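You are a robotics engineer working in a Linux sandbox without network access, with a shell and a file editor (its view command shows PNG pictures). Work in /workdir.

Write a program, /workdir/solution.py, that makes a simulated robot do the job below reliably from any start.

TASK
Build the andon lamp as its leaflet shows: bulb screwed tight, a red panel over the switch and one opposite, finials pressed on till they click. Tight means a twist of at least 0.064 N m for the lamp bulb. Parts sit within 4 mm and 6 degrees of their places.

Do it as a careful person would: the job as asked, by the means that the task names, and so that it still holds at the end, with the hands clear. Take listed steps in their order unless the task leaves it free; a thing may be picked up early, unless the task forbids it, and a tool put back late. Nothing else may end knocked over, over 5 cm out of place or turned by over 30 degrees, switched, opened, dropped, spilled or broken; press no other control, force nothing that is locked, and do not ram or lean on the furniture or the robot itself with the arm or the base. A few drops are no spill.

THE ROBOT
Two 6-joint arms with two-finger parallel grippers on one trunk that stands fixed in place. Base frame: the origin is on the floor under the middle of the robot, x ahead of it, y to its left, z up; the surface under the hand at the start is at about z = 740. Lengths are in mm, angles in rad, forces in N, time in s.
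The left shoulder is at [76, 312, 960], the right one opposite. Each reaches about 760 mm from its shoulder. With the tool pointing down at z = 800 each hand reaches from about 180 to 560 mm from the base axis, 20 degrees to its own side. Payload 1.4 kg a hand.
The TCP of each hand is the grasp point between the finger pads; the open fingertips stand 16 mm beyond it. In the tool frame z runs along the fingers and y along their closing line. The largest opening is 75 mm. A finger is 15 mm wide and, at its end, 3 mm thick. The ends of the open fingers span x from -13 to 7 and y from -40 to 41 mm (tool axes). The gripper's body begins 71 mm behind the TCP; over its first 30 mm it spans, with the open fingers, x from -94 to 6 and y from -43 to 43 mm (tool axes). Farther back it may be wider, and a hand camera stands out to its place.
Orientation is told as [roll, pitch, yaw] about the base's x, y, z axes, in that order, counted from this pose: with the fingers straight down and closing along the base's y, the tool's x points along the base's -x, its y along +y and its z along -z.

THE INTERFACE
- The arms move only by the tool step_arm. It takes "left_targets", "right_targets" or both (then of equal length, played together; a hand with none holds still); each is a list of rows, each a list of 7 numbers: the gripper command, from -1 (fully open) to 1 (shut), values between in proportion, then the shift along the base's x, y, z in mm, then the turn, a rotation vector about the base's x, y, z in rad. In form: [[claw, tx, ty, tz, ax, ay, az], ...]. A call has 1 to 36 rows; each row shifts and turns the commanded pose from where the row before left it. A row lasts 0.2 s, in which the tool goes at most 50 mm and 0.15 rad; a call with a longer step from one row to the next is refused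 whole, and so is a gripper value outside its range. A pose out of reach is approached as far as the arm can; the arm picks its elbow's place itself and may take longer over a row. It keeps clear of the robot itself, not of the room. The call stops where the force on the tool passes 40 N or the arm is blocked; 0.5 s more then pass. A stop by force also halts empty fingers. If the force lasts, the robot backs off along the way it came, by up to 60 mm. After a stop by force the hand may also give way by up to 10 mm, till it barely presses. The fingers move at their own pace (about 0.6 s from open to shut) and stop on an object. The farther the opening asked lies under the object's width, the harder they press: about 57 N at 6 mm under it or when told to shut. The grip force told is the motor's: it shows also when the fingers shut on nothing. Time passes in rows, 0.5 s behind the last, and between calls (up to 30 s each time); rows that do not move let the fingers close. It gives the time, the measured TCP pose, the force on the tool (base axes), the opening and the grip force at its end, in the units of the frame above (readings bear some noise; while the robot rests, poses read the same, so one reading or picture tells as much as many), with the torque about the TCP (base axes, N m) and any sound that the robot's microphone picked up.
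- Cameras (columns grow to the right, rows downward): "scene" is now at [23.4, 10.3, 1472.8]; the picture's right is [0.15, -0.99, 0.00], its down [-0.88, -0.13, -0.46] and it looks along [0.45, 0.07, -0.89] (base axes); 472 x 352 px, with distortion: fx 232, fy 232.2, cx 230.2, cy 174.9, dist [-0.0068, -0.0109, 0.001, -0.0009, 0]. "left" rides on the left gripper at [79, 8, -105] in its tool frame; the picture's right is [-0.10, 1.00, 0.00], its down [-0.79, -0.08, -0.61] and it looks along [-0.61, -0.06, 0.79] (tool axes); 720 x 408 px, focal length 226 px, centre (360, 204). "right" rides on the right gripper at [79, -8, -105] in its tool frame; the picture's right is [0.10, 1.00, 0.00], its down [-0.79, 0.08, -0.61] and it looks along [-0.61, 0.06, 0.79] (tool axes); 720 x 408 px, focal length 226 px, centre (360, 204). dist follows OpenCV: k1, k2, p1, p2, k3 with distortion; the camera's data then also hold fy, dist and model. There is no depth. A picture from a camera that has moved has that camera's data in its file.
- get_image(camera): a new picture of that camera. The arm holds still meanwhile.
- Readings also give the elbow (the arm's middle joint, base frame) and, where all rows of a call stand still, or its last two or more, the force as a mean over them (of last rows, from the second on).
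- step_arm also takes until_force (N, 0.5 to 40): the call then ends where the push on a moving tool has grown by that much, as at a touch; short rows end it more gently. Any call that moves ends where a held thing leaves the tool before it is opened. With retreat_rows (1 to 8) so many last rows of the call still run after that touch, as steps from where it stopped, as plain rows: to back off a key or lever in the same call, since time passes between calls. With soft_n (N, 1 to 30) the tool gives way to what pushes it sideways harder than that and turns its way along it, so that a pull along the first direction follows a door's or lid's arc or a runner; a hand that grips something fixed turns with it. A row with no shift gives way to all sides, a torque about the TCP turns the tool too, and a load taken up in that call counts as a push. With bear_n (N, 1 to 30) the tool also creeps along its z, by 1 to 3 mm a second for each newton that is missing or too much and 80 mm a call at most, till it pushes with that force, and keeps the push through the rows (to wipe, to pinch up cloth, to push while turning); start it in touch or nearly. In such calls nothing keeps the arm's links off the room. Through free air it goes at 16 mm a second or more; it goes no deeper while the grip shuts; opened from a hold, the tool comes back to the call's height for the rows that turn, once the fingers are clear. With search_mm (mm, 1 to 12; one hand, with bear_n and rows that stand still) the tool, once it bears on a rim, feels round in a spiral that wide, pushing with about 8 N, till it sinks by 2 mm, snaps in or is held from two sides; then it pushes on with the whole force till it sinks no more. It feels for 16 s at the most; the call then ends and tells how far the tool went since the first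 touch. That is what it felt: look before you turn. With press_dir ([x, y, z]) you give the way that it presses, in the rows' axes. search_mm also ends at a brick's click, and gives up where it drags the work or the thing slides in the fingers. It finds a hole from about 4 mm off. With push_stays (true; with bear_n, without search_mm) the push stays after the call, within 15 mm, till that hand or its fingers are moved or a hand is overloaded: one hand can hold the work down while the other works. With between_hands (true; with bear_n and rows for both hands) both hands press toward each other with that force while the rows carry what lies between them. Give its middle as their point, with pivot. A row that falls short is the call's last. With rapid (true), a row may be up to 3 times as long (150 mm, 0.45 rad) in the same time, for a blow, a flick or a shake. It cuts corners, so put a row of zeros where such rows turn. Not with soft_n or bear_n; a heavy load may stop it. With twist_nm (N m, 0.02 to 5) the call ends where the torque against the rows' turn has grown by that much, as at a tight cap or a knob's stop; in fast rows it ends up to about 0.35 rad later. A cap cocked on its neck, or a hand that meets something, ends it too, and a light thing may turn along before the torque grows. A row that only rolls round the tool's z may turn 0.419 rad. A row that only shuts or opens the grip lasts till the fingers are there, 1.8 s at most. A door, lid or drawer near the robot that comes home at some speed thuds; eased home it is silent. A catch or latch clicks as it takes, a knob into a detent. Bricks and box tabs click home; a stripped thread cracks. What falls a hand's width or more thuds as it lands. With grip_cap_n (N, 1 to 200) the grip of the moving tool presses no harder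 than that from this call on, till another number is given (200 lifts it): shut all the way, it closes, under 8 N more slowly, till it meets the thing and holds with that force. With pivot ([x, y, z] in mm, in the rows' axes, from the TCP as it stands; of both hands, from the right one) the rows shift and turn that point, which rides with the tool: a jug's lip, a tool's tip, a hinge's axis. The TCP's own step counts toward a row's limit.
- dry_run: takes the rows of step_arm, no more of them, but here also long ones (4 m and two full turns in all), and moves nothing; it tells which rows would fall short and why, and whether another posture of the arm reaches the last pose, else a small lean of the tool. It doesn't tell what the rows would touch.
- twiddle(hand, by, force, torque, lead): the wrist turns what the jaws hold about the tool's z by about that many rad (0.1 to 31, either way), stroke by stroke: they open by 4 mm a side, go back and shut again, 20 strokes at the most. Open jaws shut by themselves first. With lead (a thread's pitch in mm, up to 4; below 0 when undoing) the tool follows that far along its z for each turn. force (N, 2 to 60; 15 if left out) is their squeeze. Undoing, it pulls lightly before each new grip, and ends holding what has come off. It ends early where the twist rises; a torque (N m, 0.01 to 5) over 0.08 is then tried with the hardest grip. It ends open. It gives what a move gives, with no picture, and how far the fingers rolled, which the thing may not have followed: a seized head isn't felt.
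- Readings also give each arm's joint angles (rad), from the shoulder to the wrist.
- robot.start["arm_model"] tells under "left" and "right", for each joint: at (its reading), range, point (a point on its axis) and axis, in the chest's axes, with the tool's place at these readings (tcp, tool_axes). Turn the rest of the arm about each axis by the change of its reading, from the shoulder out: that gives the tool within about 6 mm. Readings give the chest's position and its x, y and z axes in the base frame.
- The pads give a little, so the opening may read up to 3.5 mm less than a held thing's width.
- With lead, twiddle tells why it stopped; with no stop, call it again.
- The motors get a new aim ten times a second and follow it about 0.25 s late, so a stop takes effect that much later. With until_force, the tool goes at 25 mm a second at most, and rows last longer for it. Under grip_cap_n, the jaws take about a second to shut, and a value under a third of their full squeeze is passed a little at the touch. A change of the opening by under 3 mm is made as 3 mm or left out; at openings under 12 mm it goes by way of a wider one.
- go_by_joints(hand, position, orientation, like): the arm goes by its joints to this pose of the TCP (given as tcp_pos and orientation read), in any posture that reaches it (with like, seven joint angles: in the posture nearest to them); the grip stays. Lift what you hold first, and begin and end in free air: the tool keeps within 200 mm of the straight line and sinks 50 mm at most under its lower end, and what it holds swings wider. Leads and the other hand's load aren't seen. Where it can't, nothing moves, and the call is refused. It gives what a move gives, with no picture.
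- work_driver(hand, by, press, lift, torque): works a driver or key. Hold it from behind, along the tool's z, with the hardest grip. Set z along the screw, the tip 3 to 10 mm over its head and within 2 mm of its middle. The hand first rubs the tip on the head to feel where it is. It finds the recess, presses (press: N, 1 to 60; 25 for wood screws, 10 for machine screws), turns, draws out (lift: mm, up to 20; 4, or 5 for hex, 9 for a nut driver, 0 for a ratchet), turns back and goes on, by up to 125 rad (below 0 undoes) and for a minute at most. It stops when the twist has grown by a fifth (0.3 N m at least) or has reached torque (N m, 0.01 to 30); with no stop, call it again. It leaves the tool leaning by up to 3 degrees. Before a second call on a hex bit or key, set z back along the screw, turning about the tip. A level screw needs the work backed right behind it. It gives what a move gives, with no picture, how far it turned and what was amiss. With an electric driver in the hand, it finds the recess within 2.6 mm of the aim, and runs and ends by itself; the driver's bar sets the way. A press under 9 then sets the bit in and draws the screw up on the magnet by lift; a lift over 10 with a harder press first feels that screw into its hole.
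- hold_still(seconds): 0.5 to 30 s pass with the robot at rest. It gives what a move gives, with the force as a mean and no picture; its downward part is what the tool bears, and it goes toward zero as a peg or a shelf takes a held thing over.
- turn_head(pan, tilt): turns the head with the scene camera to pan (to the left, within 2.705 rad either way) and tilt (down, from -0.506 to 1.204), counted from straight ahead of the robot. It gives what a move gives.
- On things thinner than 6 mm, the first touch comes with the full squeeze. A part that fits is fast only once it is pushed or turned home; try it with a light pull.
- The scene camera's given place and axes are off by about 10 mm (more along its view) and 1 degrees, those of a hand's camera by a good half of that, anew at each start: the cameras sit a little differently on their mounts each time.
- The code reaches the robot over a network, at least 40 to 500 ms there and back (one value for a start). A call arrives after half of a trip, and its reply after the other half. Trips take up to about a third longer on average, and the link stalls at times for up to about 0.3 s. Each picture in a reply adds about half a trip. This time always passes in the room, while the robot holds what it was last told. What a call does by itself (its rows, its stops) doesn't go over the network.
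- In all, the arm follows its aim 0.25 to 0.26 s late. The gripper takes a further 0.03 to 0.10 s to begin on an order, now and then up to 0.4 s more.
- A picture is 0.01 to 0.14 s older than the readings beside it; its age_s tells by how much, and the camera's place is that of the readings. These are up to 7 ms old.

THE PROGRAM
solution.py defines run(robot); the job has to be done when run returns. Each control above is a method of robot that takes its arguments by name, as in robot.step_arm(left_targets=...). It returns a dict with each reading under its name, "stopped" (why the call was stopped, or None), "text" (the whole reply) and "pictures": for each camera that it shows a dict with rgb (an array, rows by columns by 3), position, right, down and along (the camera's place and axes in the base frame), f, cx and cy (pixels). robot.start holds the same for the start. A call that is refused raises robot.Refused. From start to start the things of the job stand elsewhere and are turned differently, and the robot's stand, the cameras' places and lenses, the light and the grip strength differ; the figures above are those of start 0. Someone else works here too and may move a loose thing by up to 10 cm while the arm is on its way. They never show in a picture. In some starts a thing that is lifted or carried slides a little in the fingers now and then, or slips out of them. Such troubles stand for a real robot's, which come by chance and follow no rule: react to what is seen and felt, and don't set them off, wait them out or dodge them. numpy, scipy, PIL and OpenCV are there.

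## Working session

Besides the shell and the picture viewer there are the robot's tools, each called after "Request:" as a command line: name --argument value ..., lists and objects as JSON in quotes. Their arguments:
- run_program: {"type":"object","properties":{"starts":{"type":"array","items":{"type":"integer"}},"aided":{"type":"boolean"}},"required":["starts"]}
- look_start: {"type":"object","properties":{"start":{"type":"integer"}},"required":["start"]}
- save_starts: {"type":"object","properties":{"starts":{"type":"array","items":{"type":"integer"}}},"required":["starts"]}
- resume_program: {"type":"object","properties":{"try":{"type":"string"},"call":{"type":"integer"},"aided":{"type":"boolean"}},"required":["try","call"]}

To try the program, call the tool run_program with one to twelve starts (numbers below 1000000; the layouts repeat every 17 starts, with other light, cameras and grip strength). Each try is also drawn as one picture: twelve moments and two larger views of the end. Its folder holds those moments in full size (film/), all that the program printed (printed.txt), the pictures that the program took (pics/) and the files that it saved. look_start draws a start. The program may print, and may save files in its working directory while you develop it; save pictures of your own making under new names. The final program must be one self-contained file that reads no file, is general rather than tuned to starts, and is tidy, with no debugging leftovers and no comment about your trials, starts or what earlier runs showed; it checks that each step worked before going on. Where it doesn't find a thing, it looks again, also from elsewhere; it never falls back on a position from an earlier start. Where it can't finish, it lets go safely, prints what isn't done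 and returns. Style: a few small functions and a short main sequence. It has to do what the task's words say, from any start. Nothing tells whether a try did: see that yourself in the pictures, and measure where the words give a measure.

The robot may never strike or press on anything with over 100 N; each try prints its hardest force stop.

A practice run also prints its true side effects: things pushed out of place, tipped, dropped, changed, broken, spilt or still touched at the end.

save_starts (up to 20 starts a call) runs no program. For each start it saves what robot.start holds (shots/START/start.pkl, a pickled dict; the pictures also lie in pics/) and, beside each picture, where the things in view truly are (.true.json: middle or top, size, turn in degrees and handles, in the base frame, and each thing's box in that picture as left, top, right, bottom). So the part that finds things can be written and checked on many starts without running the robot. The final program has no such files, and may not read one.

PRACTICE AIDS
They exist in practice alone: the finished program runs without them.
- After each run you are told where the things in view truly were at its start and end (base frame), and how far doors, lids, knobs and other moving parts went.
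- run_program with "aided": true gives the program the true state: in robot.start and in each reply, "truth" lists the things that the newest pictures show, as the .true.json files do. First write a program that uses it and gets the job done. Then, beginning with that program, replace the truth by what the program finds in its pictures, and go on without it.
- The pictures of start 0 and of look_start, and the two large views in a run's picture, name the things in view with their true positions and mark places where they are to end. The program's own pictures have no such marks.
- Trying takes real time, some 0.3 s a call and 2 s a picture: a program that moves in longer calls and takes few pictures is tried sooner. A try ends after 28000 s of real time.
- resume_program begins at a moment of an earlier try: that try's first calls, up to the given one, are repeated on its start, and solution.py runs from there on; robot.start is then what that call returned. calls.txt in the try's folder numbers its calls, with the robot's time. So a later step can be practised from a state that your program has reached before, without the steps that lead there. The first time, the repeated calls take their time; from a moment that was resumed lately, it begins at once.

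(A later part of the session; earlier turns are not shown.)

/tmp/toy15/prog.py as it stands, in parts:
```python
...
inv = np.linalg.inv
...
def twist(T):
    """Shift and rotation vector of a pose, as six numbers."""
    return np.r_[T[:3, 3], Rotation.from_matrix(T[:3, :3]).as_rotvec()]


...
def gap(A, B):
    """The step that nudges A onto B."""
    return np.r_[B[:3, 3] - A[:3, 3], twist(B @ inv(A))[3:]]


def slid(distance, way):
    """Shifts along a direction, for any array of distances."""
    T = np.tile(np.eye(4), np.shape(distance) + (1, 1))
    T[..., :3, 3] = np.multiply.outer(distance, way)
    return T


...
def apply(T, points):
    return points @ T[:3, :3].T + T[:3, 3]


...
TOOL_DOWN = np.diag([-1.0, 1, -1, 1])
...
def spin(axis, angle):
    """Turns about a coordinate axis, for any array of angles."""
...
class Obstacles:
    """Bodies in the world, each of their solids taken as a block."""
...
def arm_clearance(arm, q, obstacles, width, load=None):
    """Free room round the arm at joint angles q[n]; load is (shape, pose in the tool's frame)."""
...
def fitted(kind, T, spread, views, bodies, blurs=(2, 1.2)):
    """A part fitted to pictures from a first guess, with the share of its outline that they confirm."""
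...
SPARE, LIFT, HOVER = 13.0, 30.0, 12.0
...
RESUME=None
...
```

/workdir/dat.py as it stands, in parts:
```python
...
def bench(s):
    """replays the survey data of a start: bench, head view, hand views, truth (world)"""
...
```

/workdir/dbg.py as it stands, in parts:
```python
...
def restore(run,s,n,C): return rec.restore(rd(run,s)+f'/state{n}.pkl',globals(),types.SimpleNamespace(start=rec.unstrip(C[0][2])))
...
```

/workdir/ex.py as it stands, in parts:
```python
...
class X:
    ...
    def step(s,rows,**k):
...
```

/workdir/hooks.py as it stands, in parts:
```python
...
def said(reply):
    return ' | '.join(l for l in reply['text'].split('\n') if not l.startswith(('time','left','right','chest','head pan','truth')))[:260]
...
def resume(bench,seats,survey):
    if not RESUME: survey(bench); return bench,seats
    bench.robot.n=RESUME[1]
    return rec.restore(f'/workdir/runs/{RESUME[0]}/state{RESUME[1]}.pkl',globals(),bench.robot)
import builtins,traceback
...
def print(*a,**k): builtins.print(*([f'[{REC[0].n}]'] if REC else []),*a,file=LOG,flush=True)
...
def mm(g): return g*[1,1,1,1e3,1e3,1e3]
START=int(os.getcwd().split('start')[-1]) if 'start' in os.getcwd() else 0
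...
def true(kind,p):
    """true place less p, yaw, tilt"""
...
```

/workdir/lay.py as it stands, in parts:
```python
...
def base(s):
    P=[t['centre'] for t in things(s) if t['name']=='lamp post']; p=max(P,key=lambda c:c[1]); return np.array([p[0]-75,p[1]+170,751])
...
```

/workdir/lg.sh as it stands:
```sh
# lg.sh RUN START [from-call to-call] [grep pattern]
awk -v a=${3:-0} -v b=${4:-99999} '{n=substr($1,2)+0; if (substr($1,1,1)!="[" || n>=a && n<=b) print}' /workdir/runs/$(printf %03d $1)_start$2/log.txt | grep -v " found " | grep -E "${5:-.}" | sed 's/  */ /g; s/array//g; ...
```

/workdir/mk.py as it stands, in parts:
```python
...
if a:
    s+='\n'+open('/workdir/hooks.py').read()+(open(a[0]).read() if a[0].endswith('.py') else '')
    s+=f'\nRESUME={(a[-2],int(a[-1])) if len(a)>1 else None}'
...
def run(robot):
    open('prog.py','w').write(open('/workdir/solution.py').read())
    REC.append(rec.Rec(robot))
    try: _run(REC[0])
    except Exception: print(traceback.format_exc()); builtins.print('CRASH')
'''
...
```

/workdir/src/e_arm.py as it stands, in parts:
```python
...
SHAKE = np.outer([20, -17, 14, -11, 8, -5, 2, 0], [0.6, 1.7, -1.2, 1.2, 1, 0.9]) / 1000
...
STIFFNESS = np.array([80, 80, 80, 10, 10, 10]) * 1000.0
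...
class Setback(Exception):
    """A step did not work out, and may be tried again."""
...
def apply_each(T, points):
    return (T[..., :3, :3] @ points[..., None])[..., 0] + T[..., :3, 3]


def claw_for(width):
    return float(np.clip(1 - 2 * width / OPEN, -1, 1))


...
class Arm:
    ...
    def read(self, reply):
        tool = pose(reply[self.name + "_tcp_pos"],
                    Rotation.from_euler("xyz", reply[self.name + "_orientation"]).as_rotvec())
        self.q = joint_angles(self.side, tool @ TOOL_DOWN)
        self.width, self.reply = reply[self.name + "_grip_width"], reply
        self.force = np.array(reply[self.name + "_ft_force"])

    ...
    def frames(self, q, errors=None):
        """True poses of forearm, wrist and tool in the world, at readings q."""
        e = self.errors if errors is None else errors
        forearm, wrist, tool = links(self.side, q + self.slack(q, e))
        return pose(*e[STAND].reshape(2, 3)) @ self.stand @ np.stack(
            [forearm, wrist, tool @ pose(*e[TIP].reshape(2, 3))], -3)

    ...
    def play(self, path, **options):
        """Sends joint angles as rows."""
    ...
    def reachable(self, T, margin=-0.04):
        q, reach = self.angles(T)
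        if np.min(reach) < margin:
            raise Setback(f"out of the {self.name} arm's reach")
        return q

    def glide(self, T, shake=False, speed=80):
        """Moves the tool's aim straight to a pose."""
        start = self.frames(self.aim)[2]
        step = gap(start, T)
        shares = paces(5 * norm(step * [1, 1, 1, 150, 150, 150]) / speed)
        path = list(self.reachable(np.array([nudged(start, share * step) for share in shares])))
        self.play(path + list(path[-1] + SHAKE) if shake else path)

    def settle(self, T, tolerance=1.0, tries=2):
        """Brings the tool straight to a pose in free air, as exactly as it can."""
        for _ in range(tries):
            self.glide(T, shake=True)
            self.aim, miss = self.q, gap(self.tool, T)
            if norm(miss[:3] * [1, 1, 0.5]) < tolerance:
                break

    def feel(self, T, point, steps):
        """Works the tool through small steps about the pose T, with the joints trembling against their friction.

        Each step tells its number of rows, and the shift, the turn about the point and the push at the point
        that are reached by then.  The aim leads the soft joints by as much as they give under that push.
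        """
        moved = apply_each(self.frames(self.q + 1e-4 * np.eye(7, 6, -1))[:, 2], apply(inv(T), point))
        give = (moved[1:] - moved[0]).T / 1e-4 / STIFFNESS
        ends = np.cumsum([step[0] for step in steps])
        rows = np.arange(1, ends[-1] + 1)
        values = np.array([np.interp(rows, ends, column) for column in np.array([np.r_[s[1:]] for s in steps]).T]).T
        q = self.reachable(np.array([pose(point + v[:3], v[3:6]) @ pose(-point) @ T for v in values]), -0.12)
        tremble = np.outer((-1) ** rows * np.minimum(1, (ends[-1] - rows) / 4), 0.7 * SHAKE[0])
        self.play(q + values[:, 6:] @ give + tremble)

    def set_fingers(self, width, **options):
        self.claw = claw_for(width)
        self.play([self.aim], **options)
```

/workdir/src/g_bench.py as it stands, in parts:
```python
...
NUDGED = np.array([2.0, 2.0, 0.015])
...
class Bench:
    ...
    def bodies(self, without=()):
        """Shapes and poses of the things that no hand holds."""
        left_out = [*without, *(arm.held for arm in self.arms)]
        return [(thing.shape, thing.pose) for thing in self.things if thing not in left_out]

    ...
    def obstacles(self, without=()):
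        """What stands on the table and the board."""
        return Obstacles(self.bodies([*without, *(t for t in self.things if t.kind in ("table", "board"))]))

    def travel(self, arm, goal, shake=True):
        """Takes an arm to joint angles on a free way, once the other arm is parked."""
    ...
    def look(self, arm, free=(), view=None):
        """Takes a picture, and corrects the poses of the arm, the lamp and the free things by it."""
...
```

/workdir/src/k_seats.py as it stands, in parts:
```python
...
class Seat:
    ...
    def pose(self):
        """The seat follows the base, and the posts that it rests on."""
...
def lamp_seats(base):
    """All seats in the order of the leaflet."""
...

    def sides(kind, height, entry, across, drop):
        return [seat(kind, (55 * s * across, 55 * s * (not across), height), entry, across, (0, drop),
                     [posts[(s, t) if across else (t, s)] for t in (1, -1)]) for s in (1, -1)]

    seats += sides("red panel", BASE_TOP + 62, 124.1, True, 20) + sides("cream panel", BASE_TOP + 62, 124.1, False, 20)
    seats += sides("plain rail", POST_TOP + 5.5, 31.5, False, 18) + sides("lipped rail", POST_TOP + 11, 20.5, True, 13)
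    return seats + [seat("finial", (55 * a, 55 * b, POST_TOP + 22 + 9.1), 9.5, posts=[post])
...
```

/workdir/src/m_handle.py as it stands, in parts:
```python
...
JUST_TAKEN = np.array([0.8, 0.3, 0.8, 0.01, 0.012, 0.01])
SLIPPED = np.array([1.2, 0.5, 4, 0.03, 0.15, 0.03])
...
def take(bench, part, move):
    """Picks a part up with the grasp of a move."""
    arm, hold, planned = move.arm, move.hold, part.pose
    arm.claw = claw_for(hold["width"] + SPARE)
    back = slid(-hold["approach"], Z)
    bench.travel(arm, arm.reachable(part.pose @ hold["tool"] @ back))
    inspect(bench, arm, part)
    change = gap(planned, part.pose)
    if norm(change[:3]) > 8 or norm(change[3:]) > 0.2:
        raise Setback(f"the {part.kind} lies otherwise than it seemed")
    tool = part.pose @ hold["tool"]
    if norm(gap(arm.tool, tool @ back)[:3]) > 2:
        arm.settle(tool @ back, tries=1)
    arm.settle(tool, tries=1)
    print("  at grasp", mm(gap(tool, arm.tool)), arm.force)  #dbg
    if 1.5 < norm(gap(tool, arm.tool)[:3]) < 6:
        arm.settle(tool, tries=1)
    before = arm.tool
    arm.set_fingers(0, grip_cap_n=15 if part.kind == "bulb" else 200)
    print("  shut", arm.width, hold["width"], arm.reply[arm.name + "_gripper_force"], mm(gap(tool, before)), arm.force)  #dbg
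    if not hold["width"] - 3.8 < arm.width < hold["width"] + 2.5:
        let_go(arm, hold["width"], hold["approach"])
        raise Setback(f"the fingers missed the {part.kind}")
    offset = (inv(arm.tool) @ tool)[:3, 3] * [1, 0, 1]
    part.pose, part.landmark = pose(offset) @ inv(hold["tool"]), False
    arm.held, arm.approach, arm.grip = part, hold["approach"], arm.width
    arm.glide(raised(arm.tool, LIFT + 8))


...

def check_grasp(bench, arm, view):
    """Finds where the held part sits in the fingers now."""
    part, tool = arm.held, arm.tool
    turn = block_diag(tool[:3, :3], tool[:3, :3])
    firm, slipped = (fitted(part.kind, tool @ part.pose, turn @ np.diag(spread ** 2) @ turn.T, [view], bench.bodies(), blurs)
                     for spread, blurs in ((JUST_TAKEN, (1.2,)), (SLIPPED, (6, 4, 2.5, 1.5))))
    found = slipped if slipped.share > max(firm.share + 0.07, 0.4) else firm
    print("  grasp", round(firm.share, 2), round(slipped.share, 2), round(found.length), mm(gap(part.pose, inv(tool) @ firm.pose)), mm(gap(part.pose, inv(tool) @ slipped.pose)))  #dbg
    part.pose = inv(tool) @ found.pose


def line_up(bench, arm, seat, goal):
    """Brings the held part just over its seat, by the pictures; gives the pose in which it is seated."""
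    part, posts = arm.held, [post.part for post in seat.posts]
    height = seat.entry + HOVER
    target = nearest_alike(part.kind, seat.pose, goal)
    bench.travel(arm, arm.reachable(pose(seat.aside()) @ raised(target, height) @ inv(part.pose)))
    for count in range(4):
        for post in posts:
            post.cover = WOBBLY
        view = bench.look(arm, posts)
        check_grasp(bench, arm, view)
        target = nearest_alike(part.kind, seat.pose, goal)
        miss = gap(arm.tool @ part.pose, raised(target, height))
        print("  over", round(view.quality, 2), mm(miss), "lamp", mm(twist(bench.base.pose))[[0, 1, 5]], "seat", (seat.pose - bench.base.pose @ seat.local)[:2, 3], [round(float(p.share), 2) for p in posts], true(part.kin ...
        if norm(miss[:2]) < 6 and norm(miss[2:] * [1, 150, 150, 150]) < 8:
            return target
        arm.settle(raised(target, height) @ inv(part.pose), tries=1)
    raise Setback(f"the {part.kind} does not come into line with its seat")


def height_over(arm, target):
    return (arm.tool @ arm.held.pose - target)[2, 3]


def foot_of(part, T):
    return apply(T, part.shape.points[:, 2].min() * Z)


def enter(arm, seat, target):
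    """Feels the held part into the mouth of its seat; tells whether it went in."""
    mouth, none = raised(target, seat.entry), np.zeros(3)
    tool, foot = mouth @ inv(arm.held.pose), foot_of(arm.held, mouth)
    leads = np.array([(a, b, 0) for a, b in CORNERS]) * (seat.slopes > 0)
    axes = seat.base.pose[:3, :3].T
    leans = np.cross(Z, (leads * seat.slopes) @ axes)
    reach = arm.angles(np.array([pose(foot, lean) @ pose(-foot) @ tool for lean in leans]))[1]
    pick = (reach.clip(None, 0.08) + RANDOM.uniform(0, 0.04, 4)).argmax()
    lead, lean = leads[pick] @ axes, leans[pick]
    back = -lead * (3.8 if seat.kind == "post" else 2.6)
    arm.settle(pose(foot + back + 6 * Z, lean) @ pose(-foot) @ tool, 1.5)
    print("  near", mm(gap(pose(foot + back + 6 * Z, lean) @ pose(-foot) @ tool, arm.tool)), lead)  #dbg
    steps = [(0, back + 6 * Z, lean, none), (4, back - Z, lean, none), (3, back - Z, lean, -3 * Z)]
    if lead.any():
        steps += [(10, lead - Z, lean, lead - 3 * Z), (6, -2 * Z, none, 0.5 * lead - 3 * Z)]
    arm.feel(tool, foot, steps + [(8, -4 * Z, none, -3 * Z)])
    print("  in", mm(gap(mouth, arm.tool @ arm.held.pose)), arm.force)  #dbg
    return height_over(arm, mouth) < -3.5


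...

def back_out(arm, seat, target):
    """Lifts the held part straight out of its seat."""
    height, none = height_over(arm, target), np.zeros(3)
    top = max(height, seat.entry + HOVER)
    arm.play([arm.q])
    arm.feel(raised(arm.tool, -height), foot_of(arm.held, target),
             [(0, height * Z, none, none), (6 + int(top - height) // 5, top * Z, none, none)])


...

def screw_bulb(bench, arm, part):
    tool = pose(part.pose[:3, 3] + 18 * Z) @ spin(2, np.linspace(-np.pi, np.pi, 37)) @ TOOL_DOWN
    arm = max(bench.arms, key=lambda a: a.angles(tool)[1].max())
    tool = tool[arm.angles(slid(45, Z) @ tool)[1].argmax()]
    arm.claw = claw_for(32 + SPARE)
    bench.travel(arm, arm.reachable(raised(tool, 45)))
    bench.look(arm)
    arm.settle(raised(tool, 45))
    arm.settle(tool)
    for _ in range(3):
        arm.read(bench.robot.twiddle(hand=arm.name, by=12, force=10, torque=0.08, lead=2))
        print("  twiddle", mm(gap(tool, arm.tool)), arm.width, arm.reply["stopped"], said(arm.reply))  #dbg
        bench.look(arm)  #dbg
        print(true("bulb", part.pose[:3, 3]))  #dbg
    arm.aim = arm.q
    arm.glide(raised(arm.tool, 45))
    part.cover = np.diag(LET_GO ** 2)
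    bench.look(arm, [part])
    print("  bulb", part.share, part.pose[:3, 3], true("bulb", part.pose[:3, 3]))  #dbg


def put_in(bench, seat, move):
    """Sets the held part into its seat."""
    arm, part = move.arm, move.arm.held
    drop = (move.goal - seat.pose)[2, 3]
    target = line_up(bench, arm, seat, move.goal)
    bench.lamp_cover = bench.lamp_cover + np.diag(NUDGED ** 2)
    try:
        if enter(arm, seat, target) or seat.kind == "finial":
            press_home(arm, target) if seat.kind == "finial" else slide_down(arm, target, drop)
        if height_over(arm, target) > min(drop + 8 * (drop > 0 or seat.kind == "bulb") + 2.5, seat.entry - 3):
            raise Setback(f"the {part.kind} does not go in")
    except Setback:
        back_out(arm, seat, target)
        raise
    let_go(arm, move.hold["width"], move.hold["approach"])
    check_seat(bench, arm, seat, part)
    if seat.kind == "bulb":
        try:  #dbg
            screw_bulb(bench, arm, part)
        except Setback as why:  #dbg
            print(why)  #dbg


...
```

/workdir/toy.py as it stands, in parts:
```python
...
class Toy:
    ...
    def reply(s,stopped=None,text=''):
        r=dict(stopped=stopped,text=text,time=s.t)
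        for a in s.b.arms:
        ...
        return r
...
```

View /workdir/v/a.png

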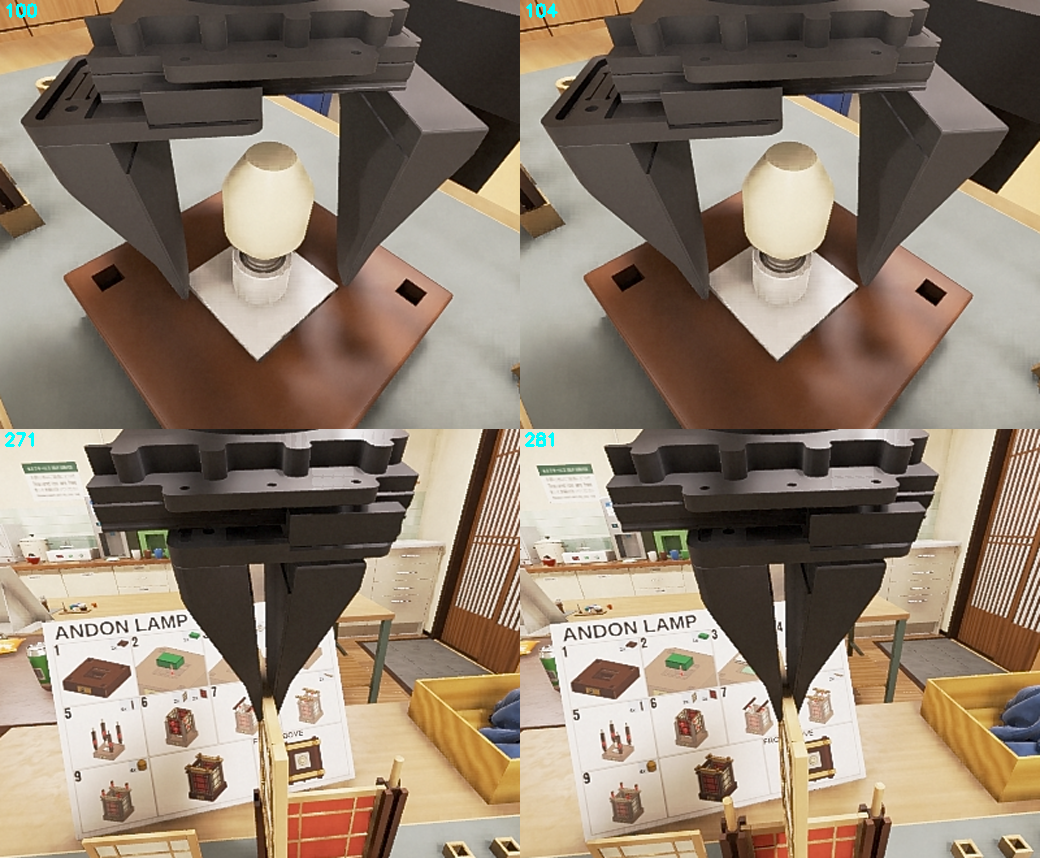

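```bash
cd /workdir
cat > ed.py <<'E'
def sub(f,a,b):
    f='/workdir/'+f; s=open(f).read(); assert a in s,(f,a); open(f,'w').write(s.replace(a,b))
def between(f,a,b,new):
    f='/workdir/'+f; s=open(f).read(); i=s.index(a); j=s.index(b,i) if b else len(s); open(f,'w').write(s[:i]+new+s[j:])
E
./lg.sh 15 11 0 270 standing; ./lg.sh 15 32 0 300 "standing" | tail -3;  python - <<'E'
from ed import *
between('src/e_arm.py','        moved = apply_each(self.frames(self.q + 1e-4','    def set_fingers(','''        ends = np.cumsum([step[0] for step in steps])
        rows = np.arange(1, ends[-1] + 1)
        values = np.array([np.interp(rows, ends, column) for column in np.array([np.r_[s[1:]] for s in steps]).T]).T
        q = self.reachable(np.array([pose(point + v[:3], v[3:6]) @ pose(-point) @ T for v in values]), -0.12)
        moved = apply_each(self.frames(q[:, None] + 1e-4 * np.eye(7, 6, -1))[:, :, 2], apply(inv(T), point))
        give = np.einsum("njk,nk->nj", moved[:, 1:] - moved[:, :1], values[:, 6:]) / 1e-4 / STIFFNESS
        tremble = np.outer((-1) ** rows * np.minimum(1, (ends[-1] - rows) / 4), 0.7 * SHAKE[0])
        self.play(q + give + tremble, **options)

''')
sub('src/e_arm.py','def feel(self, T, point, steps):','def feel(self, T, point, steps, **options):')
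sub('src/e_arm.py','''        self.force = np.array(reply[self.name + "_ft_force"])''','''        self.force, self.torque = (np.array(reply[self.name + key]) for key in ("_ft_force", "_torque"))''')
sub('src/k_seats.py','''    def sides(kind, height, entry, across, drop):
        return [seat(kind, (55 * s * across, 55 * s * (not across), height), entry, across, (0, drop),
                     [posts[(s, t) if across else (t, s)] for t in (1, -1)]) for s in (1, -1)]
''','''    def sides(kind, height, entry, across, drop):
        way = np.array([across, not across])
        return [seat(kind, (*(55 * s * way), height), entry, across, (0, drop),
                     [posts[(s, t) if across else (t, s)] for t in (1, -1)], 0.07 * ~way * ("panel" in kind))
                for s in (1, -1)]
''')
between('src/m_handle.py','def check_grasp(','def line_up(','''def check_grasp(bench, arm, view):
    """Finds where the held part sits in the fingers now."""
    part, tool = arm.held, arm.tool
    turn = block_diag(tool[:3, :3], tool[:3, :3])
    firm, slipped = (fitted(part.kind, tool @ arm.taken, turn @ np.diag(spread ** 2) @ turn.T, [view], bench.bodies(), blurs)
                     for spread, blurs in ((JUST_TAKEN, (1.2,)), (SLIPPED, (6, 4, 2.5, 1.5))))
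    print("  grasp", round(firm.share, 2), round(slipped.share, 2), round(firm.length), mm(gap(arm.taken, inv(tool) @ firm.pose)), mm(gap(arm.taken, inv(tool) @ slipped.pose)))  #dbg
    part.pose = inv(tool) @ firm.pose
    if slipped.share > max(firm.share + 0.1, 0.4):
        part.pose = arm.taken = inv(tool) @ slipped.pose


''')
sub('src/m_handle.py','arm.held, arm.approach, arm.grip = part, hold["approach"], arm.width','arm.held, arm.taken, arm.approach, arm.grip = part, part.pose, hold["approach"], arm.width')
between('src/m_handle.py','''    back = -lead * (3.8''','def back_out(','''    back = -lead * (3.8 if seat.kind == "post" else 2 if seat.posts else 2.6)
    arm.settle(pose(foot + back + 6 * Z, lean) @ pose(-foot) @ tool, 1.5)
    print("  near", mm(gap(pose(foot + back + 6 * Z, lean) @ pose(-foot) @ tool, arm.tool)), lead)  #dbg
    steps = [(0, back + 6 * Z, lean, none), (5, back - Z, lean, none)]
    if lead.any() and not seat.posts:
        steps += [(3, back - Z, lean, -3 * Z), (10, lead - Z, lean, lead - 3 * Z), (6, -2 * Z, none, 0.5 * lead - 3 * Z),
                  (8, -4 * Z, none, -3 * Z)]
    else:
        steps += [(4, -back - Z, lean, none), (5, -back - 7 * Z, 0.3 * lean, none), (6, -9 * Z, none, none)]
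    arm.feel(tool, foot, steps)
    print("  in", mm(gap(mouth, arm.tool @ arm.held.pose)), arm.force, arm.torque * 100)  #dbg
    return height_over(arm, mouth) < -3.5 - 2 * bool(seat.posts)


def slide_down(arm, target, drop):
    """Wiggles the held part down its seat till it is this high above it, or sinks no more."""
    tool, foot, none = target @ inv(arm.held.pose), foot_of(arm.held, target), np.zeros(3)
    sway = 1.5 * target[:3, 0] * ("panel" in arm.held.kind)
    push = 0.5
    while push < 6 and height_over(arm, target) > drop + 0.5:
        before = height_over(arm, target)
        heights = np.linspace(before, max(before - 15 if before < 55 else 45, drop - 2), 5)
        rows = 2 + int(before - heights[-1]) // 16
        sides = np.array([0, 1, -1, 1, -1]) * (before < 55)
        arm.feel(tool, foot, [(rows * (k > 0), h * Z, none, s * sway - push * Z) for k, (h, s) in enumerate(zip(heights, sides))]
                 + [(4, heights[-1] * Z, none, -push * Z)])
        print("  down", mm(gap(target, arm.tool @ arm.held.pose)), push, arm.force, arm.torque * 100, said(arm.reply))  #dbg
        push += 2 * (height_over(arm, target) > heights[-1] + 3) + 3 * (height_over(arm, target) > before - 1)


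''')
between('src/m_handle.py','def screw_bulb(','def put_in(','''def longest_stroke(bench, middle):
    """The arm that can turn farthest round the bulb, the pose at which it begins, and the angle."""
    angles, strokes = np.linspace(0, -4 * np.pi, 145), []
    for arm, tilt in itertools.product(bench.arms, np.linspace(-0.9, 0.9, 9)):
        tools = pose(middle) @ spin(2, angles) @ spin(1, tilt) @ TOOL_DOWN @ slid(-8, Z)
        q, reach = arm.angles(np.stack([tools, tools @ slid(-45, Z)]))
        room = arm_clearance(arm, q[0], bench.obstacles(t for t in bench.things if t.kind == "bulb"), 32 + SPARE)
        good = (reach[0] > 0.06) & (room > 4) & np.r_[True, abs(np.diff(q[0], axis=0)).max(1) < 0.3]
        for first in np.flatnonzero(good[:72] & (reach[1, :72] > 0.02)):
            count = np.r_[good[first:first + 28], False].argmin()
            worth = -angles[count - 1] - abs(tilt) + 2 * reach[0, first:first + count].min().clip(None, 0.2)
            strokes.append((worth, arm, tools[first], -angles[count - 1]))
    if not strokes:
        raise Setback("no hand can turn the bulb")
    return max(strokes, key=lambda stroke: stroke[0])[1:]


def screw_bulb(bench, bulb):
    middle, none = apply(bulb.pose, 9 * Z), np.zeros(3)
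    arm, tool, angle = longest_stroke(bench, middle)
    print("  stroke", arm.name, angle, tool[2, 2])  #dbg
    arm.claw = claw_for(32 + SPARE)
    bench.travel(arm, arm.reachable(tool @ slid(-45, Z)))
    bench.look(arm)
    arm.glide(tool, shake=True)
    for stroke in range(14):
        arm.set_fingers(0, grip_cap_n=8)
        grip = arm.width, arm.reply[arm.name + "_gripper_force"], arm.torque[2]  #dbg
        rows = 4 + int(angle / 0.12)
        arm.feel(tool, middle, [(0, none, none, none), (2, none, none, -2 * Z), (rows, none, -angle * Z, -2 * Z)])
        print("  turned", grip, mm(gap(pose(middle, -angle * Z) @ pose(-middle) @ tool, arm.tool)), arm.width, arm.force, arm.torque * 100, said(arm.reply))  #dbg
        arm.play([arm.aim] * 3)  #dbg
        print("  still", arm.torque * 100, arm.reply.get(arm.name + "_mean force"))  #dbg
        arm.play([arm.q])
        arm.set_fingers(32 + SPARE)
        arm.feel(tool, middle, [(0, none, -angle * Z, none), (rows, none, none, none), (4, none, none, none)])
        bench.lamp_cover = bench.lamp_cover + np.diag(NUDGED ** 2)
        bench.look(arm)
        print("  bulb", mm(twist(bench.base.pose))[[0, 1, 5]], true("bulb", 0 * Z), true("holder", 0 * Z))  #dbg
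        tool = pose(bench.base.pose[:3, 3] - middle * [1, 1, 0]) @ tool
        middle = bench.base.pose[:3, 3] + middle * Z
    arm.glide(tool @ slid(-45, Z))
    raise SystemExit  #dbg


''')
sub('src/m_handle.py','screw_bulb(bench, arm, part)','screw_bulb(bench, part)')
sub('src/g_bench.py','''        return Obstacles(self.bodies([*without,''','''        return Obstacles(self.bodies([*without,''')
sub('mk.py',"    except Exception: print(","    except SystemExit: pass\n    except Exception: print(")
sub('hooks.py',"""    return rec.restore(f'/workdir/runs/{RESUME[0]}/state{RESUME[1]}.pkl',globals(),bench.robot)""","""    b,old=rec.restore(f'/workdir/runs/{RESUME[0]}/state{RESUME[1]}.pkl',globals(),bench.robot); seats=lamp_seats(b.base)
    for s,o in zip(seats,old): s.part=o.part
    return b,seats""")
E
python mk.py 015_start11 72
```

```text
[112] standing 0.87 [74.9 -170 88.1 0 0 -0]
[130] standing 0.81 [74.8 -230.2 88 -0 0 0]
[146] standing 0.72 [74.6 -290 87.9 -0 -0 0]
[169] standing 0.69 [74.8 -349.9 88 0 0 0]
[198] standing 0.76 [-17.4 170.6 62 -0 -0 1.6]
[227] standing 0.7 [-157.2 170.4 62 -0 -0 1.6]
[263] standing 0.71 [-87.3 170.6 62 -0 -0 1.6]
[184] standing 0.75 [-17.6 170.8 62 -0 -0 1.6]
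[204] standing 0.69 [-157.2 169.7 62 -0 -0 1.6]
[224] standing 0.58 [-87.3 170.7 62 -0 -0 1.6]
1938 lines
```

Request:
resume_program --try "015_start11" --call 72 --aided true

```text
start 11: the program ran to its end; ended at 406 s after 47 calls; force stops 0; side effects: an bulb is still touched; picture: runs/016_start11/film.png
truly, at the start (base frame, mm): battery pack middle [271.0, -151.0, 759.0], turned 92.0 degrees; bulb holder middle [405.0, -161.0, 766.0], turned -37.0 degrees; lamp post middle [515.0, -120.0, 839.0], turned -90.0 degrees; red lamp panel middle [283.0, 220.0, 813.0], turned -90.0 degrees; plain rail middle [390.0, 325.0, 756.0], turned 0.0 degrees; lamp post middle [515.0, -180.0, 839.0], turned -90.0 degrees; cream lamp panel middle [353.0, 220.0, 813.0], turned -90.0 degrees; plain rail middle [461.0, 563.0, 745.0], turned -18.0 degrees; lamp post middle [515.0, -240.0, 839.0], turned -90.0 degrees; red lamp panel middle [423.0, 220.0, 813.0], turned -90.0 degrees; lipped rail middle [360.0, 380.0, 762.0], turned 174.0 degrees; lamp post middle [515.0, -300.0, 839.0], turned -90.0 degrees; cream lamp panel middle [493.0, 220.0, 813.0], turned -90.0 degrees; lipped rail middle [390.0, 460.0, 762.0], turned 0.0 degrees; lamp bulb middle [459.0, -338.0, 767.0], turned 66.0 degrees; brass finial middle [263.0, 38.0, 760.0], turned -116.0 degrees
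truly, at the end (base frame, mm): battery pack middle [440.0, 50.0, 771.0], turned 90.0 degrees; bulb holder middle [441.0, 51.0, 796.0], turned -90.0 degrees; lamp post middle [515.0, -120.0, 839.0], turned -90.0 degrees; red lamp panel middle [283.0, 220.0, 813.0], turned -90.0 degrees; plain rail middle [390.0, 325.0, 756.0], turned 0.0 degrees; lamp post middle [515.0, -180.0, 839.0], turned -90.0 degrees; cream lamp panel middle [353.0, 220.0, 813.0], turned -90.0 degrees; plain rail middle [461.0, 563.0, 745.0], turned -18.0 degrees; lamp post middle [515.0, -240.0, 839.0], turned -90.0 degrees; red lamp panel middle [423.0, 220.0, 813.0], turned -90.0 degrees; lipped rail middle [360.0, 380.0, 762.0], turned 174.0 degrees; lamp post middle [515.0, -300.0, 839.0], turned -90.0 degrees; cream lamp panel middle [493.0, 220.0, 813.0], turned -90.0 degrees; lipped rail middle [390.0, 460.0, 762.0], turned 0.0 degrees; lamp bulb middle [447.0, 52.0, 850.0], turned 169.0 degrees; brass finial middle [263.0, 38.0, 760.0], turned -116.0 degrees
```

```bash
cd /workdir && ./lg.sh 16 11 | head -120 && wc -l src/*.py
```

```text
[72] == bulb [0 0] call 72 t=252 cpu=1
[72] right 3.0 [18.6 -388 16.2] to [-0 -0 78.7] [30 60]
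[75] seen 0.71 0.61 0.41 0 True [3.4 0.3 -0.1 0 -0 -16.8]
[77] at grasp [0.3 0.6 0.4 1.9 2.9 1.2] [-2.3 0.9 0.2]
[78] shut 31.0 32.0 14.7 [0.3 0.6 0.4 1.9 2.9 1.2] [-2 1.7 0.6]
[82] grasp 0.21 0.33 367 [0.2 -0.1 -0.1 2.3 0.6 -4.1] [0.6 -0 -2.5 -1.2 297.8 -2.2]
[82] over 0.6 [0.2 1.7 0.4 8.2 -3.8 -5.3] lamp [0.1 0 -0] seat [0 0] [] (([2.1, 0.7, -1.3]), 169.0, 1)
[83] near [0.6 -0.2 -0.5 1.6 -2 -2] [0 0 0]
[84] in [1.4 0.2 -3.1 2.6 -10.9 -1] [-2.7 -3.6 1.1] [4 -2 2]
[86] setback: the bulb does not go in
[86] right 1.9 [8.5 -0.1 8.6] to [0.1 0 78.7] [180 60]
[88] grasp 0.21 0.3 367 [0.1 0.1 -0.2 0.3 0.3 -0.6] [-0.4 -0 -2.6 1.3 364 -3.8]
[88] over 0.59 [0.6 0.3 2 -0.6 -0.2 -0.7] lamp [0.8 -0.2 -1.9] seat [0 0] [] (([0.8, 0.5, -0.7]), 169.0, 1)
[90] near [-0.5 0.2 0.4 3.2 -3.5 -0.9] [0 0 0]
[91] in [0.2 0.2 -2.7 4.8 -4.3 -0.3] [-1.8 -2.1 1.3] [-1 6 4]
[93] setback: the bulb does not go in
[93] right 1.9 [8.4 0.1 8.6] to [0.8 -0.2 78.7] [180 60]
[95] grasp 0.19 0.32 363 [-0.4 -0.1 -0.2 0.6 0.3 -1.2] [0.1 -0 -2.7 0.3 327 -4]
[95] over 0.61 [1.1 1.7 2.8 9 -6.3 3.6] lamp [1.4 -0.6 -2.6] seat [0 0] [] (([0.6, 0.4, -1.9]), 168.0, 1)
[97] near [0.9 -0.4 0.3 3.1 -4.2 0.5] [0 0 0]
[98] in [0.5 1.4 -1.8 1.7 -8.4 -5.9] [-1.4 -1.2 1.5] [-2 1 -3]
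[100] setback: the bulb does not go in
[100] right 1.9 [8 -0.1 8.6] to [1.4 -0.6 78.7] [180 60]
[102] grasp 0.18 0.29 363 [-0.3 -0.1 -0.1 0.5 0.3 -0.9] [-1 -0 -3 2.1 371.2 -8.2]
[102] over 0.57 [2.2 0.8 3.4 9.9 -8.3 -0.2] lamp [1.9 -0.8 -5.4] seat [0 0] [] (([0.3, 0.6, -1.3]), 168.0, 1)
[103] near [-0.3 0.4 1.9 2.2 -1.2 2.3] [0 0 0]
[104] in [1.8 1.3 -0.8 6.4 -14.8 -5.3] [-2.9 -0.6 1.9] [-2 2 -4]
[106] setback: the bulb does not go in
[106] right 1.9 [8 -0.1 8.6] to [1.9 -0.8 78.7] [180 60]
[108] grasp 0.18 0.2 370 [0.3 -0.1 -0 2.5 -0 -4.3] [1.2 -0.2 -5 -1.3 106.1 -1.2]
[108] over 0.57 [-1.6 0.7 -1.1 -1.4 4.7 3.4] lamp [1.5 -0.2 -4.3] seat [0 0] [] (([0.9, 0.9, -0.8]), 168.0, 1)
[109] near [0.5 0.5 -0.4 -0.2 0.1 -1.1] [0 0 0]
[110] in [0.6 0.4 -2.8 0.4 -8.9 -4] [-2.3 -1.9 2.2] [1 5 -1]
[112] setback: the bulb does not go in
[112] right 1.9 [8.6 -0.1 8.7] to [1.5 -0.2 78.7] [180 60]
[114] grasp 0.18 0.34 367 [0.2 -0 -0.1 2 0.3 -3.6] [0.6 -0.1 -2.8 -0.1 327.4 -5.7]
[114] over 0.62 [0.8 -1 1.5 -0.7 1.4 -0.8] lamp [1.5 -0.4 -3.3] seat [0 0] [] (([0.3, 0.4, -1.2]), 168.0, 1)
[116] near [-0.2 -0.7 0.6 2.6 0.8 -0.7] [0 0 0]
[117] in [2.6 1.5 -1.3 3.2 -15 -0.5] [-2.1 -2.6 3.4] [2 4 3]
[119] setback: the bulb does not go in
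  139 src/a_geometry.py
   91 src/b_parts.py
  263 src/c_vision.py
   49 src/d_kinematics.py
  187 src/e_arm.py
  117 src/f_room.py
  186 src/g_bench.py
   56 src/h_find.py
  212 src/i_detect.py
  149 src/j_plan.py
   59 src/k_seats.py
   63 src/l_survey.py
  314 src/m_handle.py
   14 src/z_main.py
 1899 total
```

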